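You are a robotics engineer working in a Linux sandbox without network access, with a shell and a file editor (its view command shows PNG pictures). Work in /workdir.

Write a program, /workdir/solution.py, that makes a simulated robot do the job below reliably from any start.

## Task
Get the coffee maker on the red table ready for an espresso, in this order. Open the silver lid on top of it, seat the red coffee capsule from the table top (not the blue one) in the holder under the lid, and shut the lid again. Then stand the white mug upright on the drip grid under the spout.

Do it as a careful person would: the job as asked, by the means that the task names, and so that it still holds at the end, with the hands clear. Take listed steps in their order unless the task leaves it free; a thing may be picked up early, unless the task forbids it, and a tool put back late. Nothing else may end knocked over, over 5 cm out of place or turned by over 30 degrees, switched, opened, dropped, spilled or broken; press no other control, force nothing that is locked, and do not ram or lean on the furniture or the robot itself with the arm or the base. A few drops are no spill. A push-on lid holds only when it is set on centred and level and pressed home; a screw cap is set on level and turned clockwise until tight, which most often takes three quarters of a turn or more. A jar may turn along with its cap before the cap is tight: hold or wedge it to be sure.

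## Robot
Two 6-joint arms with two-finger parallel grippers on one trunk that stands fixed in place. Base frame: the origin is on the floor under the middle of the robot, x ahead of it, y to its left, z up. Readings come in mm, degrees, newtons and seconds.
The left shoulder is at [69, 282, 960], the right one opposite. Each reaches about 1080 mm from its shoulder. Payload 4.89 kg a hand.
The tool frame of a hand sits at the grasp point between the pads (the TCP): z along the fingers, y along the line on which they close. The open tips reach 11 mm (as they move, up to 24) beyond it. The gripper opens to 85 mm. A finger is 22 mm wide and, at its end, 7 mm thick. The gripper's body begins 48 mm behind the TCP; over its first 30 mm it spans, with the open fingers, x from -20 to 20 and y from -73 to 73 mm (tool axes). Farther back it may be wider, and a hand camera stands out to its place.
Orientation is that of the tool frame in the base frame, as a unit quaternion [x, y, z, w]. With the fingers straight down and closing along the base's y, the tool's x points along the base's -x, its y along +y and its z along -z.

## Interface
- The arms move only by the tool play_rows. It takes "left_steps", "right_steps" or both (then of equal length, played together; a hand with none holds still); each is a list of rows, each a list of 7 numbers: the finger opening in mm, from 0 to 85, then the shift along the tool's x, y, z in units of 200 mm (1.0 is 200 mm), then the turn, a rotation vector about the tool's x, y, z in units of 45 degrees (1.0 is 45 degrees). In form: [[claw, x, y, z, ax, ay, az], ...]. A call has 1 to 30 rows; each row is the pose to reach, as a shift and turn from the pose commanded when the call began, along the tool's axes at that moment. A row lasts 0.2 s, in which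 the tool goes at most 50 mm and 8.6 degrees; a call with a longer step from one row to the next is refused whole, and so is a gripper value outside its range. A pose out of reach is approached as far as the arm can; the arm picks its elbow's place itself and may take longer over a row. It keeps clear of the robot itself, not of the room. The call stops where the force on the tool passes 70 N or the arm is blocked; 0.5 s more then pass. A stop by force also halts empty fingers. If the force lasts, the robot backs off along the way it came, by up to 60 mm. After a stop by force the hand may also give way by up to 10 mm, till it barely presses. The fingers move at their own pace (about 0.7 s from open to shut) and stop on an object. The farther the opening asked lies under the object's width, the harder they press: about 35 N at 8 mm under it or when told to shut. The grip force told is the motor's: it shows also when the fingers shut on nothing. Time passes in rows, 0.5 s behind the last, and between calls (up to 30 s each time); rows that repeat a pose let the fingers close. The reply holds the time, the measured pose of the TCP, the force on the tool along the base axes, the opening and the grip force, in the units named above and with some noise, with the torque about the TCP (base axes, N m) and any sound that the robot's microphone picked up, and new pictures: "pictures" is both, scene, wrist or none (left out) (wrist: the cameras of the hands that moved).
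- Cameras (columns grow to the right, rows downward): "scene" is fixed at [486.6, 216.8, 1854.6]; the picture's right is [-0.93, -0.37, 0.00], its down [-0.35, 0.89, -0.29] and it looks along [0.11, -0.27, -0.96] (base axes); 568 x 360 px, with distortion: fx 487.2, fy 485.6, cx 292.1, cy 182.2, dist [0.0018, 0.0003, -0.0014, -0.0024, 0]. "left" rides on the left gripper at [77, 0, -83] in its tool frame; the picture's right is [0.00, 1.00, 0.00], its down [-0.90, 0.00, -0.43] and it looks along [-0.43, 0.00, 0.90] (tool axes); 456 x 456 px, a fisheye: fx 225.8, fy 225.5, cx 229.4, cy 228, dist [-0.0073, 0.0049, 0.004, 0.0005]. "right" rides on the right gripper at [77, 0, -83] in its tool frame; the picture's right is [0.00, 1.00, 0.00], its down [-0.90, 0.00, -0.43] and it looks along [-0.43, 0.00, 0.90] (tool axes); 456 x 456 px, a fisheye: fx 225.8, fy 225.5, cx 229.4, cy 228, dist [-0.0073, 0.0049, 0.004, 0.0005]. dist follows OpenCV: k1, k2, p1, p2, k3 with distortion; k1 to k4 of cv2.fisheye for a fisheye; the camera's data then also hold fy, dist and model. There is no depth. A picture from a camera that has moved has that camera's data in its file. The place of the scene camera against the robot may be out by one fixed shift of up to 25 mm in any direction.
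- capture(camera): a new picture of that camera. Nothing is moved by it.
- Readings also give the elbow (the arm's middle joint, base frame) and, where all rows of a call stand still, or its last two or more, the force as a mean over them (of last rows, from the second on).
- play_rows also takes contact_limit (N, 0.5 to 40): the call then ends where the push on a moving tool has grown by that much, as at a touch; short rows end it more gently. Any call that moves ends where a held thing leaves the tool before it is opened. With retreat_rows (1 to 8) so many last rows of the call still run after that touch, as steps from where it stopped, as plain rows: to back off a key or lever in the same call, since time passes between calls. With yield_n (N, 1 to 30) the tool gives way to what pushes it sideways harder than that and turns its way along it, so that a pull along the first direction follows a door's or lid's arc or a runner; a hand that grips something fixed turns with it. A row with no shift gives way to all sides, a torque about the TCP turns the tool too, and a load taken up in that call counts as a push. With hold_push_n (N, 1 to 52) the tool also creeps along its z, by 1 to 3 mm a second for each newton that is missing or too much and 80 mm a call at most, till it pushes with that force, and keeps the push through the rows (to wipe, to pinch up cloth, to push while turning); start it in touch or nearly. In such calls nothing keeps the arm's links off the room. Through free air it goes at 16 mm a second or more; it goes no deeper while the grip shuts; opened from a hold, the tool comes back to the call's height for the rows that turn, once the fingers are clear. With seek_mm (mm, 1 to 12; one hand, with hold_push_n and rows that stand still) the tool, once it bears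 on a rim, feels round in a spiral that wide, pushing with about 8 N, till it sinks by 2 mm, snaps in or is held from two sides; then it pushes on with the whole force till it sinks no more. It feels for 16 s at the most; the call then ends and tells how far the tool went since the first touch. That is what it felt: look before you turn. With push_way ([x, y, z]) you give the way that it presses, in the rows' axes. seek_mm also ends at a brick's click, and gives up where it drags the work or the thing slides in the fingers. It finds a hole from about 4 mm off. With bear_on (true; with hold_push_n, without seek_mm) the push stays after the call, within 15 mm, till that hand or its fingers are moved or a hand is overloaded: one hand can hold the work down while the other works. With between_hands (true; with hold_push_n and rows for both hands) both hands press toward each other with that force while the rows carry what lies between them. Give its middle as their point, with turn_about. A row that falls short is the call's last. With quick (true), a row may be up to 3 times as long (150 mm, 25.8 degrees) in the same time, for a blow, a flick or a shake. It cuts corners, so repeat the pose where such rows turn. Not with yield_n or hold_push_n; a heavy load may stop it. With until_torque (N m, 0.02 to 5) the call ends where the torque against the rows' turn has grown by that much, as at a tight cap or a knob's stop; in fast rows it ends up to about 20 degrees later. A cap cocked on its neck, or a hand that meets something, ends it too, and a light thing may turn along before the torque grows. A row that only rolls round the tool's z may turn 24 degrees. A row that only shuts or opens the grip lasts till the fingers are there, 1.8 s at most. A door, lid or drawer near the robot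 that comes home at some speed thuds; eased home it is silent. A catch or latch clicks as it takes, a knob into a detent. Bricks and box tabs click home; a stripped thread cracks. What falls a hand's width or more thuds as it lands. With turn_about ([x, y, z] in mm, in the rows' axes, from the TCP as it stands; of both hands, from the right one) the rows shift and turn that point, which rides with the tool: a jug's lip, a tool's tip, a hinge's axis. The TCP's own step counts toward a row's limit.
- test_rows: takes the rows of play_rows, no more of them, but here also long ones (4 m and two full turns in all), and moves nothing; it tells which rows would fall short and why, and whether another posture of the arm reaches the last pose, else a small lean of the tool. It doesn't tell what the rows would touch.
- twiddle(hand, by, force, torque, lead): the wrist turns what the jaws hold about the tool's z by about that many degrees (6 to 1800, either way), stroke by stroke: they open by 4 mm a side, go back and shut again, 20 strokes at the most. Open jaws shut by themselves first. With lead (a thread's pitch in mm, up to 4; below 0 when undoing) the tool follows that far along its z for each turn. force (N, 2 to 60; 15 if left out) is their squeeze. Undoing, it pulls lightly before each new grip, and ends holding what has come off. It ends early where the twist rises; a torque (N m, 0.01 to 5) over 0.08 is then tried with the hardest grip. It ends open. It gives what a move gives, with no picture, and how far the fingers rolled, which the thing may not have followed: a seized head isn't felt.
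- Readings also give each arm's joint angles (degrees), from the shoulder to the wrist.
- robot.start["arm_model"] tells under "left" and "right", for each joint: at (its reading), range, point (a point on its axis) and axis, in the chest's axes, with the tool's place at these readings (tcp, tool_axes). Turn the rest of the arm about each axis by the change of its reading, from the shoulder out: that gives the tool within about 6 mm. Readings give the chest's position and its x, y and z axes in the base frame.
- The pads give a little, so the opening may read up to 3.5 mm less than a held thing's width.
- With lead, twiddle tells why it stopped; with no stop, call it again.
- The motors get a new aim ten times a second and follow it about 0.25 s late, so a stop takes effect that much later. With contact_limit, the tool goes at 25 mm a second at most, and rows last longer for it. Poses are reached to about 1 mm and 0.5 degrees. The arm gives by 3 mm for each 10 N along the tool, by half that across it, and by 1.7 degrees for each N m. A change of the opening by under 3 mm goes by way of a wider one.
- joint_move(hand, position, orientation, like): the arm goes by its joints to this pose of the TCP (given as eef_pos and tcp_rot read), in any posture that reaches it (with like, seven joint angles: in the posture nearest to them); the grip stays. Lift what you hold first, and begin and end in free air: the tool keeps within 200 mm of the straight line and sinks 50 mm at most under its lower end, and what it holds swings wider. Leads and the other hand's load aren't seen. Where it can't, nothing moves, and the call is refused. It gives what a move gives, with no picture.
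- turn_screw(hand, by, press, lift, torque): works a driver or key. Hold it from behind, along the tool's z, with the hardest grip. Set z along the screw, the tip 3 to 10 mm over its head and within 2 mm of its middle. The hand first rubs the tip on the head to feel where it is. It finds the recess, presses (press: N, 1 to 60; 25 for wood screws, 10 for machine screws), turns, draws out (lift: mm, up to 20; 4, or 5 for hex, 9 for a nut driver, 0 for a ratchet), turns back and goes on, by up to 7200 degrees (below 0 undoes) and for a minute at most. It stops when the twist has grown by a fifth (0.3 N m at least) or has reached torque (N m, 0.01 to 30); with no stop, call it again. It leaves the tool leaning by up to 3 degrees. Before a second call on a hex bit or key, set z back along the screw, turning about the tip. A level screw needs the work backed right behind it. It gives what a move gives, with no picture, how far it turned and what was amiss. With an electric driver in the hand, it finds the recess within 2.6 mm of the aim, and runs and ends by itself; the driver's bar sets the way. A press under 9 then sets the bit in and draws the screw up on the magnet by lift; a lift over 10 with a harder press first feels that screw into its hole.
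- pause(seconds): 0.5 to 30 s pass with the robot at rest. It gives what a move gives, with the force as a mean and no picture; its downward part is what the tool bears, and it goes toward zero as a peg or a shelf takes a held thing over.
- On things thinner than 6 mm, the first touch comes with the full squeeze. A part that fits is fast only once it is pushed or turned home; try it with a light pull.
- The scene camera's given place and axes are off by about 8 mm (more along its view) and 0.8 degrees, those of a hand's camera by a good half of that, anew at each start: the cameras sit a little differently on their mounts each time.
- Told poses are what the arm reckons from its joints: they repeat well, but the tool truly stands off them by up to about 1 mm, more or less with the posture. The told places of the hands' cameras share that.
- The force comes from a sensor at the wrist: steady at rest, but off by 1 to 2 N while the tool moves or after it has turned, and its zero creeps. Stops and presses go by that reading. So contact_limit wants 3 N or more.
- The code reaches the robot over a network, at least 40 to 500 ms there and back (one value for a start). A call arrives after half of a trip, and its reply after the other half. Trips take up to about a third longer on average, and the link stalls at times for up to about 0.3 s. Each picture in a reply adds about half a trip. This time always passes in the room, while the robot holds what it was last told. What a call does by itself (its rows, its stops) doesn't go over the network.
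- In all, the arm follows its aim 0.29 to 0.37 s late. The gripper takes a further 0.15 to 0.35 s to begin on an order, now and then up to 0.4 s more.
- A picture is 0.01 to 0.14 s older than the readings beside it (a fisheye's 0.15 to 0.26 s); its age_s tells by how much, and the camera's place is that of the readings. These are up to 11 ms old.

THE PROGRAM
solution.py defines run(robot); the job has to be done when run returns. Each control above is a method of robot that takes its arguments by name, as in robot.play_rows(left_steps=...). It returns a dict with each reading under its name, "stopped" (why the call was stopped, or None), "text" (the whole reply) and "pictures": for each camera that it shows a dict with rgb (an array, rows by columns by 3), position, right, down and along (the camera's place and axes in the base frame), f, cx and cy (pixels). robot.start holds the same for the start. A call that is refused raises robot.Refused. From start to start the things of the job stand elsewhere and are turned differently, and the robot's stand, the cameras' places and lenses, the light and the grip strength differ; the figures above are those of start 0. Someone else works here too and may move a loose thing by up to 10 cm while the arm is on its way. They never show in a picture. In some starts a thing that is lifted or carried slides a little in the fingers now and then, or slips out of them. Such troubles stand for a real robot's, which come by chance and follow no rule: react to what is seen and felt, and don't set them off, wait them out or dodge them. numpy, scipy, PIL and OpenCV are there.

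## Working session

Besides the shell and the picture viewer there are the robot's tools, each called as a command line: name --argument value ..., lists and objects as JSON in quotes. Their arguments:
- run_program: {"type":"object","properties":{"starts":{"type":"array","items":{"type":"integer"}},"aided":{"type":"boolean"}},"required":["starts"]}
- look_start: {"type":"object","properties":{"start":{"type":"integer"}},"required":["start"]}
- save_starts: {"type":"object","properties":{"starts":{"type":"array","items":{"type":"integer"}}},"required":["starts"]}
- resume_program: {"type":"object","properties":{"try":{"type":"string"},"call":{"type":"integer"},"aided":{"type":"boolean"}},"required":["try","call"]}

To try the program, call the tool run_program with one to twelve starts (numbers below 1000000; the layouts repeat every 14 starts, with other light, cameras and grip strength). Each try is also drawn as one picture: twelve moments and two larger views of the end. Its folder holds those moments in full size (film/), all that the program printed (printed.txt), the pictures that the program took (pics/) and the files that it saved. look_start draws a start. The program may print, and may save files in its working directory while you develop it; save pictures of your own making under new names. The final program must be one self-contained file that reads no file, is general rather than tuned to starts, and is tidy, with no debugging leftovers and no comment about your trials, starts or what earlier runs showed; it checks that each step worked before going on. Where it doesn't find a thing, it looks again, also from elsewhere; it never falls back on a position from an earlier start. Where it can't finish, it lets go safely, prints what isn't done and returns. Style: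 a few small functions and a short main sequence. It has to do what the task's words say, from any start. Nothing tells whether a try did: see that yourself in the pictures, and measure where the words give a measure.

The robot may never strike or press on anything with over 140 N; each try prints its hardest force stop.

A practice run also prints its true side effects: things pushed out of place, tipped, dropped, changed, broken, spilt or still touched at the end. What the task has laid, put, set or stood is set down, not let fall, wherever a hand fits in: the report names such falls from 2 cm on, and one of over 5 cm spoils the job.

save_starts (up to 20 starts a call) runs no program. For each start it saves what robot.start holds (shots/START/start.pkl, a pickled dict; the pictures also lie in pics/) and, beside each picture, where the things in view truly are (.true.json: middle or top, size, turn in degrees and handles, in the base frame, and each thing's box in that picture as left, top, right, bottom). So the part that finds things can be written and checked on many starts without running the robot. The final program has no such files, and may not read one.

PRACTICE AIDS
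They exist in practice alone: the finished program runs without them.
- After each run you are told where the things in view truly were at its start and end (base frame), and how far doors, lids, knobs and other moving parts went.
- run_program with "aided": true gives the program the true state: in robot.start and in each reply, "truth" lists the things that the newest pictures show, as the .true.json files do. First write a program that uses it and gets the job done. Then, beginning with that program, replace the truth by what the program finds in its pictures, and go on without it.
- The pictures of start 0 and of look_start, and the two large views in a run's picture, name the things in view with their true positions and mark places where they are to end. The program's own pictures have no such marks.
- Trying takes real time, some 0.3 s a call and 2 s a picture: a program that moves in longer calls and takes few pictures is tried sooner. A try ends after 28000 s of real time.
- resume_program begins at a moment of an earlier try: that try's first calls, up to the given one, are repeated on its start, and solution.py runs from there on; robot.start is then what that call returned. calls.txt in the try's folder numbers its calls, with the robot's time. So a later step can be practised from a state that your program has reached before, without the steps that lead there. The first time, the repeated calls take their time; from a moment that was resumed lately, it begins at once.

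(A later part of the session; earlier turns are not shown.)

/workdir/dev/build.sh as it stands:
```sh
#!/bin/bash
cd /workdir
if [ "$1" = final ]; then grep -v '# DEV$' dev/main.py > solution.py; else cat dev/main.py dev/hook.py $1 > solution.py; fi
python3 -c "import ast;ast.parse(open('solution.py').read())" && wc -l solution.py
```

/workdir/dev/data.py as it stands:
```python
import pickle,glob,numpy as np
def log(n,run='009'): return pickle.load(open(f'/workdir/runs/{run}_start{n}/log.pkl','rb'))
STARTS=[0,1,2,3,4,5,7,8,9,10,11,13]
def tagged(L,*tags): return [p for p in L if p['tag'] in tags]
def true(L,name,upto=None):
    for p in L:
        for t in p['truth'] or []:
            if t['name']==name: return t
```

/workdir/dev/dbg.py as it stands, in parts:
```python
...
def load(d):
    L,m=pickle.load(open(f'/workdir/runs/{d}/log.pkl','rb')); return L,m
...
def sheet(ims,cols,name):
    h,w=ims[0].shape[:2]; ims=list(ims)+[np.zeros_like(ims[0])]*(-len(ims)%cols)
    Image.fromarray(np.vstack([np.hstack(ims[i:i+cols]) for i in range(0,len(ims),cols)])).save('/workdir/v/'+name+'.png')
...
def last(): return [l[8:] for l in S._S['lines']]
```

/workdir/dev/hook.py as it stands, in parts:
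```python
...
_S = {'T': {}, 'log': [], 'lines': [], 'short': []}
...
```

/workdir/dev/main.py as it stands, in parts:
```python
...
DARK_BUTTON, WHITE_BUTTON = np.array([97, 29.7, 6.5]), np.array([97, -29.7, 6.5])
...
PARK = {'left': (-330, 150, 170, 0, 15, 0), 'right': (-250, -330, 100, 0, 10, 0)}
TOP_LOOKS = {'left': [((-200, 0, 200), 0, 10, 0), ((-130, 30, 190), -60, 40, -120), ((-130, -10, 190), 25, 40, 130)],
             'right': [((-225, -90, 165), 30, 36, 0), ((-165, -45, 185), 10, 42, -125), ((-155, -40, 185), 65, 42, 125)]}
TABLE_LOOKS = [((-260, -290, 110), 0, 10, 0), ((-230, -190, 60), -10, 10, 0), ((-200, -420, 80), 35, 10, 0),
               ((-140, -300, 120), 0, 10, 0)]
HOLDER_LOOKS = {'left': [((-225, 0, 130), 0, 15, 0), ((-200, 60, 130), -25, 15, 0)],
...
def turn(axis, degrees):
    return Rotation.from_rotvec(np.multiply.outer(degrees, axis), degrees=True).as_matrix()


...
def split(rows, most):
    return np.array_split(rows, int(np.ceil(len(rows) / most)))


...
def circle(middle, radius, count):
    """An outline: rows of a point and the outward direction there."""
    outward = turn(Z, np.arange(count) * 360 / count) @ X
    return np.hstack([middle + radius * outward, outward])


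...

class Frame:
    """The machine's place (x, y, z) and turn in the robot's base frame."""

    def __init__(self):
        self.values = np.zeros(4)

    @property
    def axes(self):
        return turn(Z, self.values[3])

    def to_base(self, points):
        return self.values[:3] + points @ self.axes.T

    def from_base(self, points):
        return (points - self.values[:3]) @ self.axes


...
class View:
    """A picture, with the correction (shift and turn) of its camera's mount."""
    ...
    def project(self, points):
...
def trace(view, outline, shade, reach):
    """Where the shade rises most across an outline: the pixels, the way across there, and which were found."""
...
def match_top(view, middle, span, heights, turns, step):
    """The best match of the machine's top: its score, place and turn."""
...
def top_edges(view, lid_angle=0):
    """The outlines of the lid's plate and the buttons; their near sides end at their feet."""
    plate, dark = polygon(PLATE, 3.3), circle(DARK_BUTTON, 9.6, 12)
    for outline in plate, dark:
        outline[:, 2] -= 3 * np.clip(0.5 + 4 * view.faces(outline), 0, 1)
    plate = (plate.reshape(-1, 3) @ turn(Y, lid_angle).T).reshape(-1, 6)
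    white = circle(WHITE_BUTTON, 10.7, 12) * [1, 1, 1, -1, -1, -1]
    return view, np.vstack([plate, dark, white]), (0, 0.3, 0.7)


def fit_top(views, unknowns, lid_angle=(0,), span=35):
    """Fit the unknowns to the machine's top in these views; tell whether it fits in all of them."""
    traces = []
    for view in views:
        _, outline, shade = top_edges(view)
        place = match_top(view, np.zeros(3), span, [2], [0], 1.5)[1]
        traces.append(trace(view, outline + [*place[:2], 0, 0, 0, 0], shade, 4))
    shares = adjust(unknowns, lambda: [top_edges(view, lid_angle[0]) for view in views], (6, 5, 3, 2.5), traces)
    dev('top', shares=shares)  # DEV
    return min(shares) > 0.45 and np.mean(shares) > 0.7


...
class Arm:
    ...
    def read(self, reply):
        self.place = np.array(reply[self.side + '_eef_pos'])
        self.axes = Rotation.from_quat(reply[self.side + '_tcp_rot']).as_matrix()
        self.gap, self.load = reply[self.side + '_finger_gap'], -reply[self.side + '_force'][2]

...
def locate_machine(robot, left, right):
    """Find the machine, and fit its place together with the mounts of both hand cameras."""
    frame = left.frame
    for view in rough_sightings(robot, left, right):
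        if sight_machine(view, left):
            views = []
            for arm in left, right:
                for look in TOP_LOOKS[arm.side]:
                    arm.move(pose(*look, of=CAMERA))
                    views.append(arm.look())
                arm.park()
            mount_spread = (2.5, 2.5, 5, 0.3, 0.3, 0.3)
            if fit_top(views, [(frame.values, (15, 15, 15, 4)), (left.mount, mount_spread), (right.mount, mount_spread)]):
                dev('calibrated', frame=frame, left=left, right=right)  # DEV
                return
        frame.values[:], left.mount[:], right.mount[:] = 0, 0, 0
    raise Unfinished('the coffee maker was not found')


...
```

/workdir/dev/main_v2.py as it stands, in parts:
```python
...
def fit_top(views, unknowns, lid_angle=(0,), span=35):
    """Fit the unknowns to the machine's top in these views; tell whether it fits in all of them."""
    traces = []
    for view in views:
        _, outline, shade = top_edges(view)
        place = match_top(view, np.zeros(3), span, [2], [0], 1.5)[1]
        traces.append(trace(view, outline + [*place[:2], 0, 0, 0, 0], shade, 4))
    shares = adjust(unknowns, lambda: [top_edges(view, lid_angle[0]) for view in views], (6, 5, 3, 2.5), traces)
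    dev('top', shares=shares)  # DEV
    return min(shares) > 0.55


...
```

```bash
cd /workdir; grep '  top \[' runs/01[3-6]_*/trace.txt | awk -F'[][]' '{n=split($2,a,","); m=1; for(i=1;i<=n;i++) if(a[i]+0<m) m=a[i]+0; if(n==6&&m<0.85) print}' | sed 's/runs.//; s/.trace.txt//; s/  */ /g'; grep -h mounts runs/01[3-6]_*/trace.txt | sed 's/  */ /g' | sort -u -k3 | head -40
```

```text
014_start29: 74 top [0.84, 0.91, 1.0, 0.96, 0.85, 0.88]
015_start29: 74 top [0.69, 0.89, 1.0, 0.97, 0.76, 0.88]
015_start35: 64 top [1.0, 0.99, 1.0, 0.28, 0.38, 0.4]
015_start35: 141 top [0.99, 0.97, 1.0, 0.47, 0.38, 0.16]
016_start29: 82 top [0.76, 0.92, 1.0, 0.94, 0.52, 0.88]
016_start29: 179 top [0.77, 0.89, 1.0, 0.91, 0.86, 0.88]
 69 mounts [ 0.3 -1.3 2.6 -0.1 -0.1 0. ] [ 4.4 4.7 1.9 0.1 -0.4 -0.1]
 75 mounts [ 0.3 3.8 0.1 0.3 -0.5 0.7] [ 1.1 0.1 -2.6 0.7 -0.3 0.3]
 71 mounts [ 0.6 -3.3 0.7 0.5 0.2 -0.4] [ 0.9 4.5 -6.6 0.1 0.1 -0.1]
 69 mounts [ 0.6 -3.3 0.8 0.5 0.2 -0.5] [ 1.3 4. -6.4 0.2 0.2 -0.2]
 72 mounts [ 0.6 1. -6.2 0.5 -0.3 -0.6] [ 1.7 0.1 -3.5 -0.2 0.1 -0.6]
 72 mounts [ 2.1 0.9 -0.4 0.3 0. -0.8] [-0.1 0.8 3.8 0.1 0.2 -0.8]
 71 mounts [ 2.2 0.9 -0.5 0.3 0. -0.8] [-0.3 0.7 3.8 0.1 0.1 -0.8]
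 71 mounts [ 2.3 -3.2 -8.5 0.5 -0.1 0.3] [-1. -0.1 6.5 -0.1 0.3 0.1]
 179 mounts [ 2.7 -1.9 -5.4 0.5 -0.3 -1.5] [ 3.5 2.6 2.1 -0.2 0.1 -0.9]
 74 mounts [ 2.7 -2. -5.4 0.5 -0.3 -1.5] [ 3.6 2.3 2.4 -0.1 0.1 -0.9]
 74 mounts [ 2.7 -2. -5.5 0.5 -0.3 -1.5] [ 3.5 2.3 2.3 -0.1 0.1 -0.9]
 70 mounts [ 4.1 -4. 14.1 0.1 -0. -0.2] [2.9 5. 0.6 0. 0.3 0.1]
 61 mounts [ 4.3 0. -2.9 0.5 -0.6 -0.6] [-0.1 -0.1 0.3 -0.2 -0.4 -0.7]
 61 mounts [ 4.5 -1.2 1.3 0.9 -0.4 -0.4] [-1.9 1.6 8.1 0.1 0.2 -0.4]
 69 mounts [ 4.5 1. 2.9 -0.1 -0.4 -0.1] [-4.5 2.2 -2.2 0.2 -0.3 -0.2]
 67 mounts [-0.5 -1.7 -8.8 0.5 -0.7 -0.5] [-1. 2. -4.3 0.1 -0.1 -0.5]
 67 mounts [-0.6 -1.6 -8.9 0.5 -0.7 -0.5] [-1.2 1.7 -4.4 0.2 -0.1 -0.5]
 68 mounts [-0.8 3.6 5.3 0.3 -0.3 -0.1] [-2. 6.1 3.7 0.3 -0.1 -0.5]
 72 mounts [-0.9 -1. -6.5 0.3 -0.5 0.2] [ 3.5 4.9 2. 0.2 -0.1 0.1]
 61 mounts [-0.9 -3.6 0.2 -0. 0.1 -0.4] [-1.1 2. 1.3 0.2 -0.2 -0.7]
 64 mounts [-1. -1.1 -6.5 0.3 -0.6 0.2] [ 3.4 4.6 1.8 0.2 -0.1 0.1]
 62 mounts [-1. -1.1 -6.7 0.3 -0.5 0.2] [ 3.4 4.7 1.8 0.2 -0.1 0.1]
 64 mounts [-1. -1.2 -6.5 0.4 -0.6 0.2] [ 3.5 4.5 1.9 0.2 -0.1 0.1]
 216 mounts [-1.4 -2.7 9.6 -0.1 0.1 -0.3] [ 1.8 2.4 2.5 -0.1 0.1 -0.8]
 67 mounts [-2.2 -1.5 -1. 0.5 -0.3 -0.8] [ 3.1 -3.8 3.3 0.3 -0.5 -0.2]
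 62 mounts [-2.2 2. -1.5 0.5 -0.4 -0.6] [ 0.9 -2.4 0.4 0.2 -0.3 -0.8]
 75 mounts [-2.3 -1.3 -1. 0.5 -0.3 -0.7] [ 3. -3.6 3.3 0.2 -0.5 -0.1]
 66 mounts [-2.3 -1.4 -0.7 0.5 -0.3 -0.8] [ 3. -3.7 3.3 0.3 -0.5 -0.2]
 64 mounts [-2.3 1.8 -1.7 0.5 -0.4 -0.7] [ 0.7 -2.3 0.5 0.1 -0.4 -0.8]
 62 mounts [-3.2 -0.3 -6.1 -0.1 0. -1.1] [ 0.6 0.4 -7.4 0.3 -0.1 -0.3]
 63 mounts [-3.6 -1.8 6.3 0.4 -0. -0.5] [-2.3 -1. 3.7 -0.1 -0.3 0.1]
 78 mounts [-3.8 2. -5.5 0.7 -0.3 -0.1] [ 1.6 -6.4 1. -0.3 0. -1.1]
 71 mounts [-3.8 2.2 -5.8 0.6 -0.3 -0. ] [ 1.6 -6.4 0.7 -0.3 -0. -1. ]
 66 mounts [-5.4 2.5 -5.7 0.2 -0. 0.1] [ 4.3 2.9 4. -0.2 0. -0.4]
```

```bash
cd /workdir/dev; ./build.sh; grep -n 'rough\|near\|  top \[\|mounts\|cal ' ../runs/015_start35/trace.txt | head -16; cat > t37.py <<'E'
from dbg import *
np.set_printoptions(precision=2)
L,m=load('015_start35')
print([(i,p['side']) for i,p in enumerate(L[:32])])
idx=range(4,10)
f=Frame(); f.values[:]=L[4]['frame']; ml,mr=np.zeros(6),np.zeros(6)
views=[View(L[i],f,ml if L[i]['side']=='left' else mr) for i in idx]
print(f.values,m[2])
ims=[]
for v in views:
    print(match_top(v,np.zeros(3),35,[2],[0],1.5), match_top(v,np.zeros(3),35,range(-18,23,4),range(-4,5,2),1.5))
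    _,o,sh=top_edges(v); pl=match_top(v,np.zeros(3),35,[2],[0],1.5)[1]
    px,ac,fo=trace(v,o+[*pl[:2],0,0,0,0],sh,4)
    im=cv2.resize(v.picture['rgb'],None,fx=2,fy=2)
    for u,k in zip(px,fo): cv2.circle(im,tuple(int(x) for x in (u*2+.5).round()),2,(0,255,0) if k else (255,0,0),-1)
    c=(v.project(np.zeros(3))*2).astype(int); im=np.pad(im,((300,300),(300,300),(0,0)))[c[1]:c[1]+600,c[0]:c[0]+600]
    ims.append(im)
sheet(ims,3,'t37')
E
python3 t37.py
```

```text
876 solution.py
1:    0 rough 0.79 [ 845.  205. 1040.] 0
3:    3 near 0.83 [-6.  2. 14.  0.]
18:   64   top [1.0, 0.99, 1.0, 0.28, 0.38, 0.4]
19:   64 rough 0.70 [ 835.  190. 1040.] 0
20:   64 rough 0.60 [ 941.9  460.3 1010. ] 42
23:   74 rough 0.79 [ 845.  205. 1040.] 0
25:   79 near 0.84 [-6.  2. 14.  0.]
40:  141   top [0.99, 0.97, 1.0, 0.47, 0.38, 0.16]
41:  141 rough 0.58 [1149.3  283.5 1190. ] -18
42:  141 rough 0.70 [ 815.  155. 1040.] 0
45:  151 rough 0.79 [ 845.  205. 1040.] 0
47:  155 near 0.84 [-6.  2. 14.  0.]
62:  216   top [0.99, 1.0, 1.0, 0.9, 0.99, 0.97]
63:  216 mounts [-1.4 -2.7  9.6 -0.1  0.1 -0.3] [ 1.8  2.4  2.5 -0.1  0.1 -0.8]
64:  216 cal [ 2.  -0.6 -2.  -0.5]
116:  331   top [0.99]
[(0, 'scene'), (1, 'right'), (2, 'left'), (3, 'left'), (4, 'left'), (5, 'left'), (6, 'left'), (7, 'right'), (8, 'right'), (9, 'right'), (10, 'scene'), (11, 'left'), (12, 'right'), (13, 'left'), (14, 'left'), (15, 'left'), (16, 'left'), (17, 'right'), (18, 'right'), (19, 'right'), (20, 'scene'), (21, 'left'), (22, 'right'), (23, 'left'), (24, 'left'), (25, 'left'), (26, 'left'), (27, 'right'), (28, 'right'), (29, 'right'), (30, 'left'), (31, 'right')]
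[ 839.  187. 1038.    0.] [ 847.04  184.39 1022.     -0.55]
(0.8153109550476074, array([ 0. , -1.5,  2. ]), 0) (0.8262909054756165, array([ 3.,  0., -2.]), 0)
(0.7451314926147461, array([-1.5,  3. ,  2. ]), 0) (0.8319604396820068, array([ 3.,  3., -6.]), 0)
(0.7888092398643494, array([ 0., -6.,  2.]), 0) (0.8477059006690979, array([ 3. , -4.5, -2. ]), 0)
(0.5928115844726562, array([-12. , -16.5,   2. ]), 0) (0.7874547243118286, array([  1.5,  -9. , -10. ]), 0)
(0.6520982384681702, array([ 1.5, -7.5,  2. ]), 0) (0.8301801681518555, array([ 7.5, -4.5, -6. ]), 0)
(0.5519934296607971, array([-4.5, -7.5,  2. ]), 0) (0.7364828586578369, array([  4.5,  -1.5, -10. ]), 0)
```

View /workdir/v/t37.png

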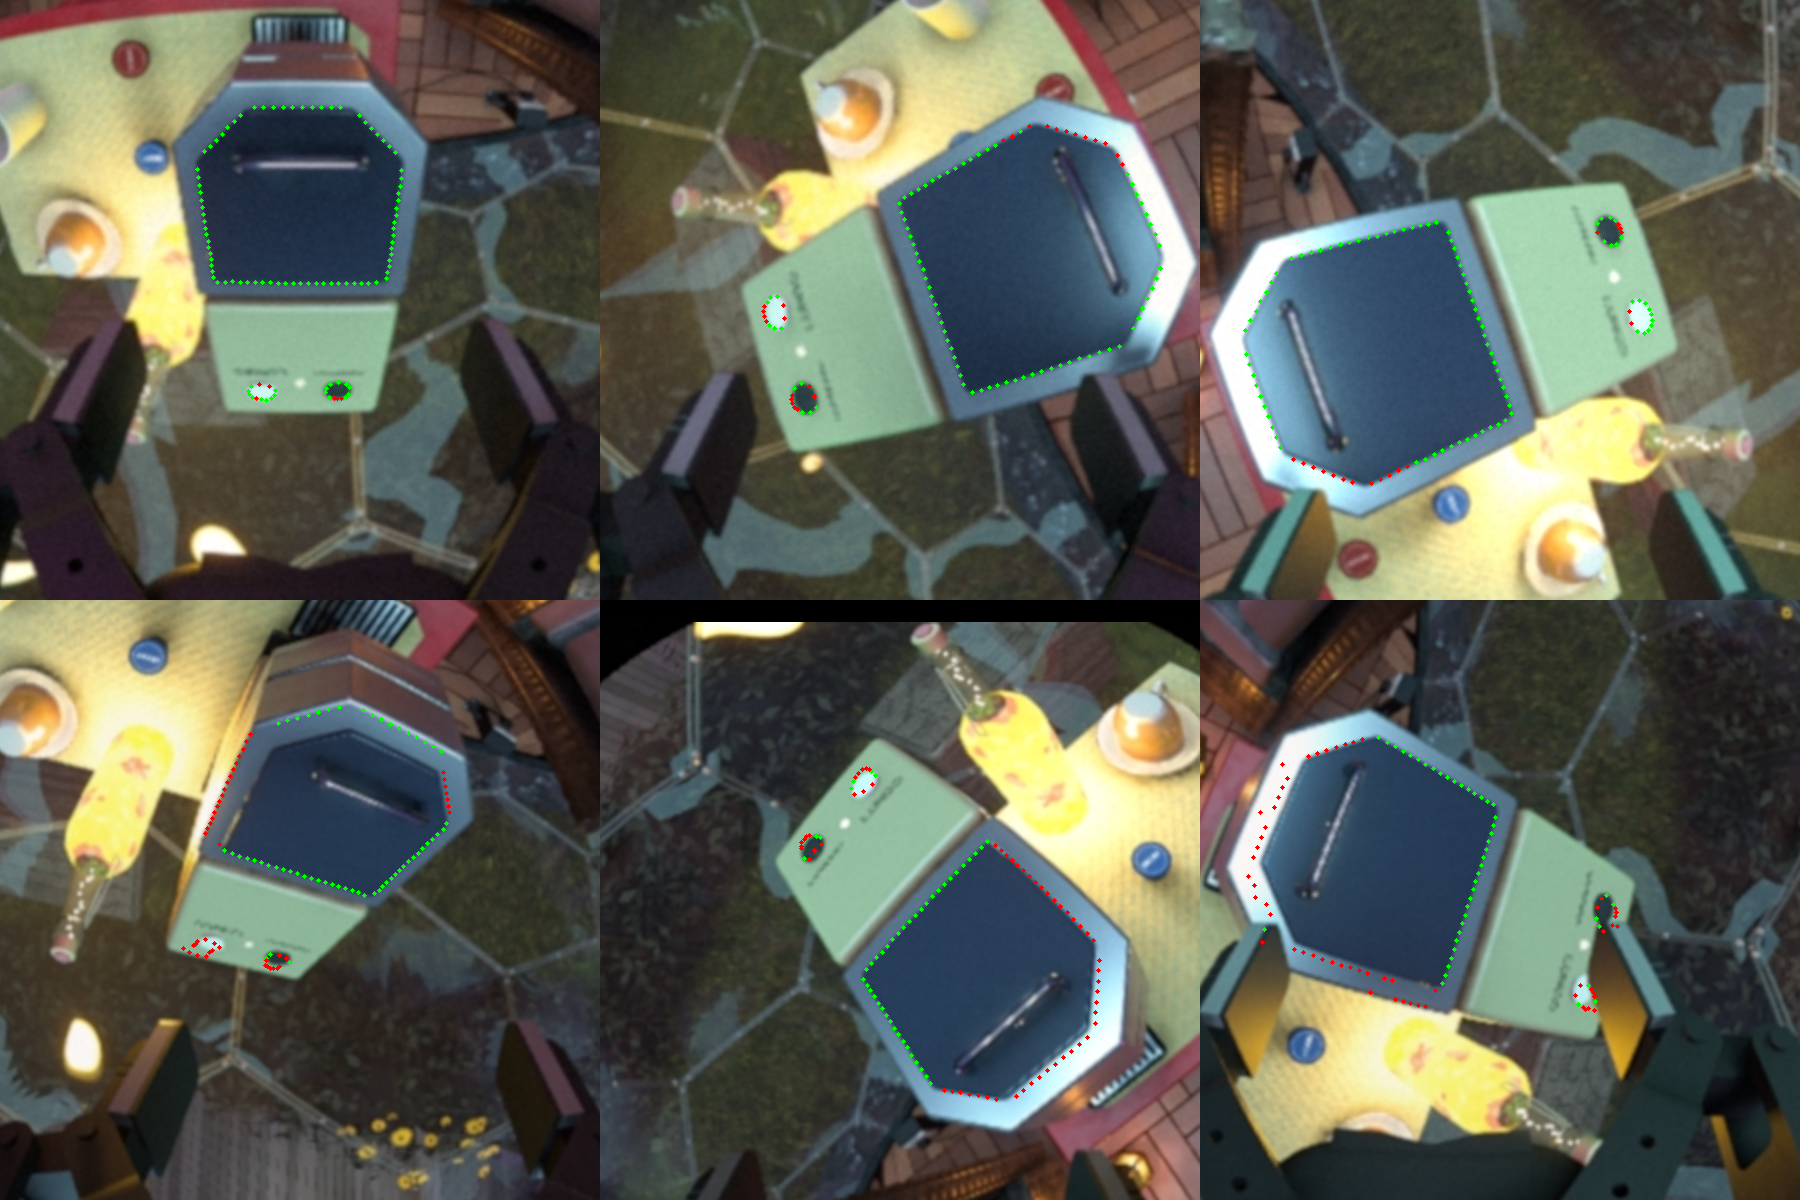

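```bash
cd /workdir/dev; python3 - <<'E'
s=open('main.py').read()
def rep(a,b):
    global s
    assert s.count(a)==1,(s.count(a),a)
    s=s.replace(a,b)
rep('''def fit_top(views, unknowns, lid_angle=(0,), span=35):''','''def fit_top(views, unknowns, lid_angle=(0,)):''')
rep('''        place = match_top(view, np.zeros(3), span, [2], [0], 1.5)[1]
        traces.append(trace(view, outline + [*place[:2], 0, 0, 0, 0], shade, 4))
''','''        _, place, degrees = match_top(view, np.zeros(3), 35, range(-30, 35, 4), range(-4, 5, 2), 1.5)
        traces.append(trace(view, turned(outline, Z, degrees) + [*(place - 2 * Z), 0, 0, 0], shade, 4))
''')
rep('''    plate = (plate.reshape(-1, 3) @ turn(Y, lid_angle).T).reshape(-1, 6)
    white = circle(WHITE_BUTTON, 10.7, 12) * [1, 1, 1, -1, -1, -1]
    return view, np.vstack([plate, dark, white]), (0, 0.3, 0.7)
''','''    white = circle(WHITE_BUTTON, 10.7, 12) * [1, 1, 1, -1, -1, -1]
    return view, np.vstack([turned(plate, Y, lid_angle), dark, white]), (0, 0.3, 0.7)
''')
rep('''class Frame:
''','''def turned(outline, axis, degrees):
    return (outline.reshape(-1, 3) @ turn(axis, degrees).T).reshape(-1, 6)


class Frame:
''')
rep("    return min(shares) > 0.45 and np.mean(shares) > 0.7","    return min(shares) > 0.55")
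open('main.py','w').write(s)
E
./build.sh; cat > t38.py <<'E'
from dbg import *
import time,multiprocessing as mp
np.set_printoptions(precision=1)
cv2.setNumThreads(1)
def job(d):
    L,m=load(d); rng=np.random.default_rng(len(d)+int(d.split('start')[1])); out=[]
    piv=[t for t in L[0]['truth'] if t['name']=='coffee maker lid'][0]['pivot']
    for k in range(3):
        f=Frame(); f.values[:]=L[4]['frame']+(k>0)*rng.normal(0,1,4)*[5,5,7,1.2]; ml,mr=np.zeros(6),np.zeros(6); S._S['frame']=f; S._S['lines'].clear()
        views=[View(L[i],f,ml if L[i]['side']=='left' else mr) for i in range(4,10)]
        t=time.process_time(); sp=(2.5,2.5,5,.3,.3,.3)
        ok=fit_top(views,[(f.values,(15,15,15,4)),(ml,sp),(mr,sp)])
        out.append((min(eval(last()[0].split('top')[1])),*(f.values-[*piv,0]),time.process_time()-t))
    return d,np.array(out)
ds={d.split('start')[1]:d.split('/')[-1] for d in sorted(glob.glob('../runs/01[3-6]_start*'))}
with mp.Pool(4) as P:
    for d,o in P.imap(job,list(ds.values())): print(d,'minshare',o[:,0].round(2).tolist(),'err',o[0,1:5],'spread %.1f'%np.ptp(o[:,1:4],axis=0).max(),'t %.1f'%o[0,5])
E
nproc; OMP_NUM_THREADS=1 python3 t38.py
```

```text
879 solution.py
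2
014_start15 minshare [0.91, 0.91, 0.91] err [ 0.3 -0.2 -0.8 -0.1] spread 0.0 t 4.5
013_start16 minshare [0.91, 0.92, 0.92] err [ 0.1 -0.1 -0.5 -0.3] spread 0.0 t 4.6
016_start17 minshare [0.88, 0.88, 0.88] err [-1.1 -0.   1.6  0.1] spread 0.0 t 4.4
013_start18 minshare [0.95, 0.95, 0.95] err [-0.9 -0.1  0.8 -0. ] spread 0.0 t 4.4
013_start19 minshare [0.88, 0.88, 0.88] err [ 0.  -0.5  0.5 -0.5] spread 0.0 t 4.6
014_start21 minshare [0.9, 0.9, 0.9] err [-1.3 -0.4  1.7 -0.4] spread 0.0 t 4.4
013_start23 minshare [0.9, 0.89, 0.9] err [ 0.2  0.7 -1.6 -0.4] spread 0.0 t 4.6
013_start24 minshare [0.94, 0.94, 0.94] err [-0.8 -0.   0.4 -0.2] spread 0.0 t 4.5
013_start25 minshare [0.91, 0.91, 0.91] err [ 0.1 -0.4 -0.1 -0.5] spread 0.0 t 4.6
013_start26 minshare [0.99, 0.99, 0.99] err [ 0.6 -0.3 -1.4 -0.3] spread 0.0 t 4.4
013_start27 minshare [0.93, 0.92, 0.93] err [-0.5  0.   0.1  0.1] spread 0.0 t 4.4
013_start28 minshare [0.95, 0.95, 0.95] err [-1.2  0.6  0.1  0.2] spread 0.0 t 4.4
015_start20 minshare [0.88, 0.88, 0.88] err [-1.5 -0.5  1.6 -0.4] spread 0.0 t 4.4
016_start29 minshare [0.52, 0.52, 0.54] err [-1.  -0.5  0.7 -0.9] spread 0.0 t 5.4
014_start30 minshare [0.87, 0.87, 0.87] err [ 0.6 -0.5 -1.3 -0.3] spread 0.0 t 4.2
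016_start31 minshare [0.88, 0.88, 0.88] err [ 0.1  0.1 -1.3 -0.4] spread 0.0 t 5.0
015_start32 minshare [0.96, 0.96, 0.96] err [ 0.9 -0.1 -1.1 -0.5] spread 0.0 t 4.5
015_start33 minshare [0.92, 0.92, 0.92] err [0.1 0.2 0.4 0.3] spread 0.0 t 4.4
015_start35 minshare [0.96, 0.97, 0.97] err [ 2.1 -0.6 -2.1 -0.4] spread 0.0 t 4.5
016_start36 minshare [0.88, 0.88, 0.88] err [-0.4 -0.8  1.  -0.6] spread 0.0 t 4.3
016_start37 minshare [0.88, 0.88, 0.88] err [-0.1 -0.3  0.3 -0.3] spread 0.0 t 4.1
016_start38 minshare [0.88, 0.88, 0.88] err [-1.2  0.6  1.3  0.5] spread 0.0 t 4.0
```

```bash
cd /workdir/dev; python3 - <<'E'
s=open('main.py').read()
def rep(a,b):
    global s
    assert s.count(a)==1,(s.count(a),a)
    s=s.replace(a,b)
rep("    return min(shares) > 0.55","    return min(shares) > 0.4 and np.mean(shares) > 0.7")
rep('''TOP_LOOKS = {'left': [((-200, 0, 200), 0, 10, 0), ((-130, 30, 190), -60, 40, -120), ((-130, -10, 190), 25, 40, 130)],
             'right': [((-225, -90, 165), 30, 36, 0), ((-165, -45, 185), 10, 42, -125), ((-155, -40, 185), 65, 42, 125)]}
''','''TOP_LOOKS = {
    'left': [((-200, 0, 200), 0, 10, 0), ((-130, 30, 190), -60, 40, -120), ((-130, -10, 190), 25, 40, 130)],
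    'right': [((-225, -90, 165), 30, 36, 0), ((-165, -45, 185), 10, 42, -125), ((-155, -40, 185), 65, 42, 125)]}
''')
rep('''            mount_spread = (2.5, 2.5, 5, 0.3, 0.3, 0.3)
            if fit_top(views, [(frame.values, (15, 15, 15, 4)), (left.mount, mount_spread), (right.mount, mount_spread)]):
''','''            mounts = [(arm.mount, (2.5, 2.5, 5, 0.3, 0.3, 0.3)) for arm in (left, right)]
            if fit_top(views, [(frame.values, (15, 15, 15, 4)), *mounts]):
''')
open('main.py','w').write(s)
E
./build.sh final; cd ..; awk 'length>120' solution.py; python3 - <<'E'
import ast,re,collections
src=open('/workdir/solution.py').read(); t=ast.parse(src)
names=collections.Counter(re.findall(r'[A-Za-z_]\w*',src))
for n in ast.walk(t):
    if isinstance(n,(ast.FunctionDef,ast.ClassDef)) and names[n.name]<2: print('unused def',n.name)
    if isinstance(n,ast.Name) and isinstance(n.ctx,ast.Store) and names[n.id]<2: print('unused',n.id)
    if isinstance(n,ast.alias) and names[(n.asname or n.name)]<2: print('unused import',n.name)
print('dev' in names)
E
```

```text
798 solution.py
unused def run
False
```

run_program --starts '[100,101,102,103,104,105,106,107,108,109]'

```text
start 100: the program ran to its end; ended at 336 s after 140 calls; force stops 0; side effects: none; picture: runs/017_start100/film.png
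truly, at the start (base frame, mm): coffee maker lid middle [778.0, 185.0, 1003.0], turned to -0.0 degrees (shut 0.0, open 100.0); coffee capsule middle [735.0, -10.0, 734.0], turned 95.0 degrees; mug middle [762.0, -219.0, 769.0], turned -14.0 degrees; coffee maker cup stand top [758.0, 184.0, 732.0], turned -90.0 degrees
truly, at the end (base frame, mm): coffee maker lid middle [777.0, 185.0, 1004.0], turned to 0.9 degrees (shut 0.0, open 100.0); mug middle [765.0, 201.0, 780.0], turned 67.0 degrees; coffee maker cup stand top [758.0, 184.0, 732.0], turned -90.0 degrees
truly, parts that move: coffee maker lid turns from 0 (shut) to 100 (open) degrees: -0 at the start, -0 to 97.3 on the way, 0.9 at the end; lungo button slides from 0 (shut) to 2 (open) mm: -0 at the start, -0 to -0 on the way, -0 at the end; espresso button slides from 0 (shut) to 2 (open) mm: -0 at the start, -0 to -0 on the way, -0 at the end; yellow bottle lamp button slides from 0 (shut) to 2 (open) mm: -0 at the start, -0 to -0 on the way, -0 at the end; upper red drawer slides from 0 (shut) to 240 (open) mm: 0 at the start, 0 to 0 on the way, 0 at the end; lower red drawer slides from 0 (shut) to 240 (open) mm: 0 at the start, 0 to 0 on the way, 0 at the end

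start 101: the program ran to its end; ended at 305 s after 142 calls; force stops 0; side effects: none; picture: runs/017_start101/film.png
truly, at the start (base frame, mm): coffee maker lid middle [728.0, 135.0, 1003.0], turned to -0.0 degrees (shut 0.0, open 100.0); coffee capsule middle [750.0, -3.0, 734.0], turned -158.0 degrees; mug middle [807.0, -212.0, 769.0], turned -119.0 degrees; coffee maker cup stand top [708.0, 134.0, 732.0], turned -90.0 degrees
truly, at the end (base frame, mm): coffee maker lid middle [727.0, 135.0, 1004.0], turned to 0.9 degrees (shut 0.0, open 100.0); mug middle [714.0, 150.0, 780.0], turned 67.0 degrees; coffee maker cup stand top [708.0, 134.0, 732.0], turned -90.0 degrees
truly, parts that move: coffee maker lid turns from 0 (shut) to 100 (open) degrees: -0 at the start, -0 to 96.9 on the way, 0.9 at the end; lungo button slides from 0 (shut) to 2 (open) mm: -0 at the start, -0 to -0 on the way, -0 at the end; espresso button slides from 0 (shut) to 2 (open) mm: -0 at the start, -0 to -0 on the way, -0 at the end; yellow bottle lamp button slides from 0 (shut) to 2 (open) mm: -0 at the start, -0 to -0 on the way, -0 at the end; upper red drawer slides from 0 (shut) to 240 (open) mm: 0 at the start, 0 to 0 on the way, 0 at the end; lower red drawer slides from 0 (shut) to 240 (open) mm: 0 at the start, 0 to 0 on the way, 0 at the end

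start 102: the program ran to its end; ended at 342 s after 145 calls; force stops 0; side effects: none; picture: runs/017_start102/film.png
truly, at the start (base frame, mm): coffee maker lid middle [778.0, 185.0, 1003.0], turned to -0.0 degrees (shut 0.0, open 100.0); coffee capsule middle [753.0, 41.0, 734.0], turned -47.0 degrees; mug middle [849.0, -184.0, 770.0], turned -50.0 degrees; coffee maker cup stand top [758.0, 184.0, 732.0], turned -90.0 degrees
truly, at the end (base frame, mm): coffee maker lid middle [777.0, 185.0, 1004.0], turned to 0.9 degrees (shut 0.0, open 100.0); mug middle [763.0, 201.0, 780.0], turned 71.0 degrees; coffee maker cup stand top [758.0, 184.0, 732.0], turned -90.0 degrees
truly, parts that move: coffee maker lid turns from 0 (shut) to 100 (open) degrees: -0 at the start, -0 to 97.3 on the way, 0.9 at the end; lungo button slides from 0 (shut) to 2 (open) mm: -0 at the start, -0 to -0 on the way, -0 at the end; espresso button slides from 0 (shut) to 2 (open) mm: -0 at the start, -0 to -0 on the way, -0 at the end; yellow bottle lamp button slides from 0 (shut) to 2 (open) mm: -0 at the start, -0 to -0 on the way, -0 at the end; upper red drawer slides from 0 (shut) to 240 (open) mm: 0 at the start, 0 to 0 on the way, 0 at the end; lower red drawer slides from 0 (shut) to 240 (open) mm: 0 at the start, 0 to 0 on the way, 0 at the end

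start 103: the program ran to its end; ended at 277 s after 137 calls; force stops 0; side effects: none; picture: runs/017_start103/film.png
truly, at the start (base frame, mm): coffee maker lid middle [728.0, 135.0, 1003.0], turned to -0.0 degrees (shut 0.0, open 100.0); coffee capsule middle [733.0, 7.0, 734.0], turned 109.0 degrees; mug middle [747.0, -208.0, 769.0], turned 57.0 degrees; coffee maker cup stand top [708.0, 134.0, 732.0], turned -90.0 degrees
truly, at the end (base frame, mm): coffee maker lid middle [727.0, 135.0, 1004.0], turned to 0.9 degrees (shut 0.0, open 100.0); mug middle [715.0, 150.0, 780.0], turned 68.0 degrees
truly, parts that move: coffee maker lid turns from 0 (shut) to 100 (open) degrees: -0 at the start, -0 to 97.9 on the way, 0.9 at the end; espresso button slides from 0 (shut) to 2 (open) mm: -0 at the start, -0 to -0 on the way, -0 at the end; lungo button slides from 0 (shut) to 2 (open) mm: -0 at the start, -0 to -0 on the way, -0 at the end; yellow bottle lamp button slides from 0 (shut) to 2 (open) mm: -0 at the start, -0 to -0 on the way, -0 at the end; upper red drawer slides from 0 (shut) to 240 (open) mm: 0 at the start, 0 to 0 on the way, 0 at the end; lower red drawer slides from 0 (shut) to 240 (open) mm: 0 at the start, 0 to 0 on the way, 0 at the end

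start 104: the program ran to its end; ended at 295 s after 149 calls; force stops 0; side effects: none; picture: runs/017_start104/film.png
truly, at the start (base frame, mm): coffee maker lid middle [828.0, 235.0, 1003.0], turned to -0.0 degrees (shut 0.0, open 100.0); coffee capsule middle [852.0, 61.0, 734.0], turned -1.0 degrees; mug middle [853.0, -92.0, 769.0], turned -129.0 degrees; coffee maker cup stand top [808.0, 234.0, 732.0], turned -90.0 degrees
truly, at the end (base frame, mm): coffee maker lid middle [827.0, 235.0, 1004.0], turned to 0.9 degrees (shut 0.0, open 100.0); mug middle [811.0, 250.0, 780.0], turned 70.0 degrees
truly, parts that move: coffee maker lid turns from 0 (shut) to 100 (open) degrees: -0 at the start, -0 to 96.8 on the way, 0.9 at the end; espresso button slides from 0 (shut) to 2 (open) mm: -0 at the start, -0 to -0 on the way, -0 at the end; lungo button slides from 0 (shut) to 2 (open) mm: -0 at the start, -0 to -0 on the way, -0 at the end; yellow bottle lamp button slides from 0 (shut) to 2 (open) mm: -0 at the start, -0 to -0 on the way, -0 at the end; upper red drawer slides from 0 (shut) to 240 (open) mm: 0 at the start, 0 to 0 on the way, 0 at the end; lower red drawer slides from 0 (shut) to 240 (open) mm: 0 at the start, 0 to 0 on the way, 0 at the end

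start 105: the program ran to its end; ended at 312 s after 146 calls; force stops 0; side effects: none; picture: runs/017_start105/film.png
truly, at the start (base frame, mm): coffee maker lid middle [778.0, 185.0, 1003.0], turned to -0.0 degrees (shut 0.0, open 100.0); coffee capsule middle [752.0, -8.0, 734.0], turned 0.0 degrees; mug middle [805.0, -206.0, 769.0], turned -96.0 degrees; coffee maker cup stand top [758.0, 184.0, 732.0], turned -90.0 degrees
truly, at the end (base frame, mm): coffee maker lid middle [778.0, 185.0, 1004.0], turned to 0.9 degrees (shut 0.0, open 100.0); mug middle [762.0, 200.0, 780.0], turned 73.0 degrees
truly, parts that move: coffee maker lid turns from 0 (shut) to 100 (open) degrees: -0 at the start, -0 to 96.8 on the way, 0.9 at the end; lungo button slides from 0 (shut) to 2 (open) mm: -0 at the start, -0 to -0 on the way, -0 at the end; espresso button slides from 0 (shut) to 2 (open) mm: -0 at the start, -0 to -0 on the way, -0 at the end; yellow bottle lamp button slides from 0 (shut) to 2 (open) mm: -0 at the start, -0 to -0 on the way, -0 at the end; upper red drawer slides from 0 (shut) to 240 (open) mm: 0 at the start, 0 to 0 on the way, 0 at the end; lower red drawer slides from 0 (shut) to 240 (open) mm: 0 at the start, 0 to 0 on the way, 0 at the end

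start 106: the program ran to its end; ended at 321 s after 145 calls; force stops 0; side effects: none; picture: runs/017_start106/film.png
truly, at the start (base frame, mm): coffee maker lid middle [828.0, 135.0, 1003.0], turned to -0.0 degrees (shut 0.0, open 100.0); coffee capsule middle [793.0, -81.0, 734.0], turned 112.0 degrees; mug middle [844.0, -244.0, 769.0], turned -94.0 degrees; coffee maker cup stand top [808.0, 134.0, 732.0], turned -90.0 degrees
truly, at the end (base frame, mm): coffee maker lid middle [827.0, 135.0, 1004.0], turned to 0.9 degrees (shut 0.0, open 100.0); mug middle [814.0, 151.0, 780.0], turned 68.0 degrees; coffee maker cup stand top [808.0, 134.0, 732.0], turned -90.0 degrees
truly, parts that move: coffee maker lid turns from 0 (shut) to 100 (open) degrees: -0 at the start, -0 to 97.2 on the way, 0.9 at the end; lungo button slides from 0 (shut) to 2 (open) mm: -0 at the start, -0 to -0 on the way, -0 at the end; espresso button slides from 0 (shut) to 2 (open) mm: -0 at the start, -0 to -0 on the way, -0 at the end; yellow bottle lamp button slides from 0 (shut) to 2 (open) mm: -0 at the start, -0 to -0 on the way, -0 at the end; upper red drawer slides from 0 (shut) to 240 (open) mm: 0 at the start, 0 to 0 on the way, 0 at the end; lower red drawer slides from 0 (shut) to 240 (open) mm: 0 at the start, 0 to 0 on the way, 0 at the end

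start 107: the program ran to its end; ended at 284 s after 138 calls; force stops 0; side effects: none; picture: runs/017_start107/film.png
truly, at the start (base frame, mm): coffee maker lid middle [778.0, 185.0, 1003.0], turned to -0.0 degrees (shut 0.0, open 100.0); coffee capsule middle [735.0, 45.0, 734.0], turned 34.0 degrees; mug middle [770.0, -104.0, 769.0], turned 3.0 degrees; coffee maker cup stand top [758.0, 184.0, 732.0], turned -90.0 degrees
truly, at the end (base frame, mm): coffee maker lid middle [777.0, 185.0, 1004.0], turned to 0.9 degrees (shut 0.0, open 100.0); mug middle [765.0, 200.0, 780.0], turned 68.0 degrees
truly, parts that move: coffee maker lid turns from 0 (shut) to 100 (open) degrees: -0 at the start, -0 to 97.6 on the way, 0.9 at the end; espresso button slides from 0 (shut) to 2 (open) mm: -0 at the start, -0 to -0 on the way, -0 at the end; lungo button slides from 0 (shut) to 2 (open) mm: -0 at the start, -0 to -0 on the way, -0 at the end; yellow bottle lamp button slides from 0 (shut) to 2 (open) mm: -0 at the start, -0 to -0 on the way, -0 at the end; upper red drawer slides from 0 (shut) to 240 (open) mm: 0 at the start, 0 to 0 on the way, 0 at the end; lower red drawer slides from 0 (shut) to 240 (open) mm: 0 at the start, 0 to 0 on the way, 0 at the end

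start 108: the program ran to its end; ended at 326 s after 158 calls; force stops 0; side effects: none; picture: runs/017_start108/film.png
truly, at the start (base frame, mm): coffee maker lid middle [778.0, 135.0, 1003.0], turned to -0.0 degrees (shut 0.0, open 100.0); coffee capsule middle [751.0, 6.0, 734.0], turned -51.0 degrees; mug middle [830.0, -278.0, 770.0], turned 167.0 degrees; coffee maker cup stand top [758.0, 134.0, 732.0], turned -90.0 degrees
truly, at the end (base frame, mm): coffee maker lid middle [777.0, 135.0, 1004.0], turned to 0.9 degrees (shut 0.0, open 100.0); mug middle [766.0, 150.0, 780.0], turned 67.0 degrees; coffee maker cup stand top [758.0, 134.0, 732.0], turned -90.0 degrees
truly, parts that move: coffee maker lid turns from 0 (shut) to 100 (open) degrees: -0 at the start, -0 to 97.2 on the way, 0.9 at the end; lungo button slides from 0 (shut) to 2 (open) mm: -0 at the start, -0 to -0 on the way, -0 at the end; espresso button slides from 0 (shut) to 2 (open) mm: -0 at the start, -0 to -0 on the way, -0 at the end; yellow bottle lamp button slides from 0 (shut) to 2 (open) mm: -0 at the start, -0 to -0 on the way, -0 at the end; upper red drawer slides from 0 (shut) to 240 (open) mm: 0 at the start, 0 to 0 on the way, 0 at the end; lower red drawer slides from 0 (shut) to 240 (open) mm: 0 at the start, 0 to 0 on the way, 0 at the end

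start 109: the program ran to its end; ended at 338 s after 142 calls; force stops 0; side effects: none; picture: runs/017_start109/film.png
truly, at the start (base frame, mm): coffee maker lid middle [728.0, 135.0, 1003.0], turned to -0.0 degrees (shut 0.0, open 100.0); coffee capsule middle [746.0, -37.0, 734.0], turned 177.0 degrees; mug middle [772.0, -275.0, 770.0], turned -63.0 degrees; coffee maker cup stand top [708.0, 134.0, 732.0], turned -90.0 degrees
truly, at the end (base frame, mm): coffee maker lid middle [728.0, 135.0, 1004.0], turned to 0.9 degrees (shut 0.0, open 100.0); mug middle [714.0, 150.0, 780.0], turned 68.0 degrees; coffee maker cup stand top [708.0, 134.0, 732.0], turned -90.0 degrees
truly, parts that move: coffee maker lid turns from 0 (shut) to 100 (open) degrees: -0 at the start, -0 to 97.4 on the way, 0.9 at the end; espresso button slides from 0 (shut) to 2 (open) mm: -0 at the start, -0 to -0 on the way, -0 at the end; lungo button slides from 0 (shut) to 2 (open) mm: -0 at the start, -0 to -0 on the way, -0 at the end; yellow bottle lamp button slides from 0 (shut) to 2 (open) mm: -0 at the start, -0 to -0 on the way, -0 at the end; upper red drawer slides from 0 (shut) to 240 (open) mm: 0 at the start, 0 to 0 on the way, 0 at the end; lower red drawer slides from 0 (shut) to 240 (open) mm: 0 at the start, 0 to 0 on the way, 0 at the end
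```

```bash
cd /workdir; cp solution.py dev/final_a.py; cp dev/main.py dev/main_v3.py; ls runs/017_start100 runs/017_start100/pics | head -80 | tr '\n' ' '; cat runs/017_start10*/printed.txt; head -5 runs/017_start100/calls.txt; cat runs/017_start100/pics/*right.json | head -c 900
```

```text
runs/017_start100: calls.txt film film.png pics printed.txt solution.py  runs/017_start100/pics: 000_left.json 000_left.png 000_right.json 000_right.png 000_scene.json 000_scene.png 002_left.json 002_left.png 005_left.json 005_left.png 009_left.json 009_left.png 015_left.json 015_left.png 022_right.json 022_right.png 025_right.json 025_right.png 030_right.json 030_right.png 052_left.json 052_left.png 058_right.json 058_right.png 063_right.json 063_right.png 068_right.json 068_right.png 074_right.json 074_right.png 090_right.json 090_right.png 101_left.json 101_left.png 107_right.json 107_right.png 111_right.json 111_right.png 116_right.json 116_right.png 121_right.json 121_right.png 137_right.json 137_right.png 142_right.json 142_right.png 146_right.json 146_right.png 151_right.json 151_right.png 170_right.json 170_right.png 1 3.8 s play_rows
2 4.2 s capture
3 6.9 s play_rows
4 7.3 s capture
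5 11.8 s play_rows
{"position": [293.5, -114.4, 1369.8], "right": [-0.0007, 1.0, -0.0004], "down": [0.9026, 0.0008, 0.4306], "along": [0.4306, -0.0001, -0.9026], "f": 225.8, "cx": 229.4, "cy": 228.0, "fy": 225.5, "dist": [-0.0073, 0.0049, 0.004, 0.0005], "model": "fisheye", "age_s": 0.206}{"position": [618.6, 97.4, 1189.1], "right": [-0.4993, 0.8664, 0.0016], "down": [0.4131, 0.2365, 0.8794], "along": [0.7616, 0.4398, -0.476], "f": 225.8, "cx": 229.4, "cy": 228.0, "fy": 225.5, "dist": [-0.0073, 0.0049, 0.004, 0.0005], "model": "fisheye", "age_s": 0.222}{"position": [678.4, 142.3, 1209.4], "right": [-0.499, -0.6718, -0.5474], "down": [-0.79, 0.6123, -0.0314], "along": [0.3563, 0.4168, -0.8363], "f": 225.8, "cx": 229.4, "cy": 228.0, "fy": 225.5, "dist": [-0.0073, 0.0049, 0.004, 0.0005], "model": "fisheye", "age_s": 0.216}{"position": [688.0, 147.3, 1208.3], "right": [0.7735, 0.3107, 0.5524], "down": [0.3883,
```

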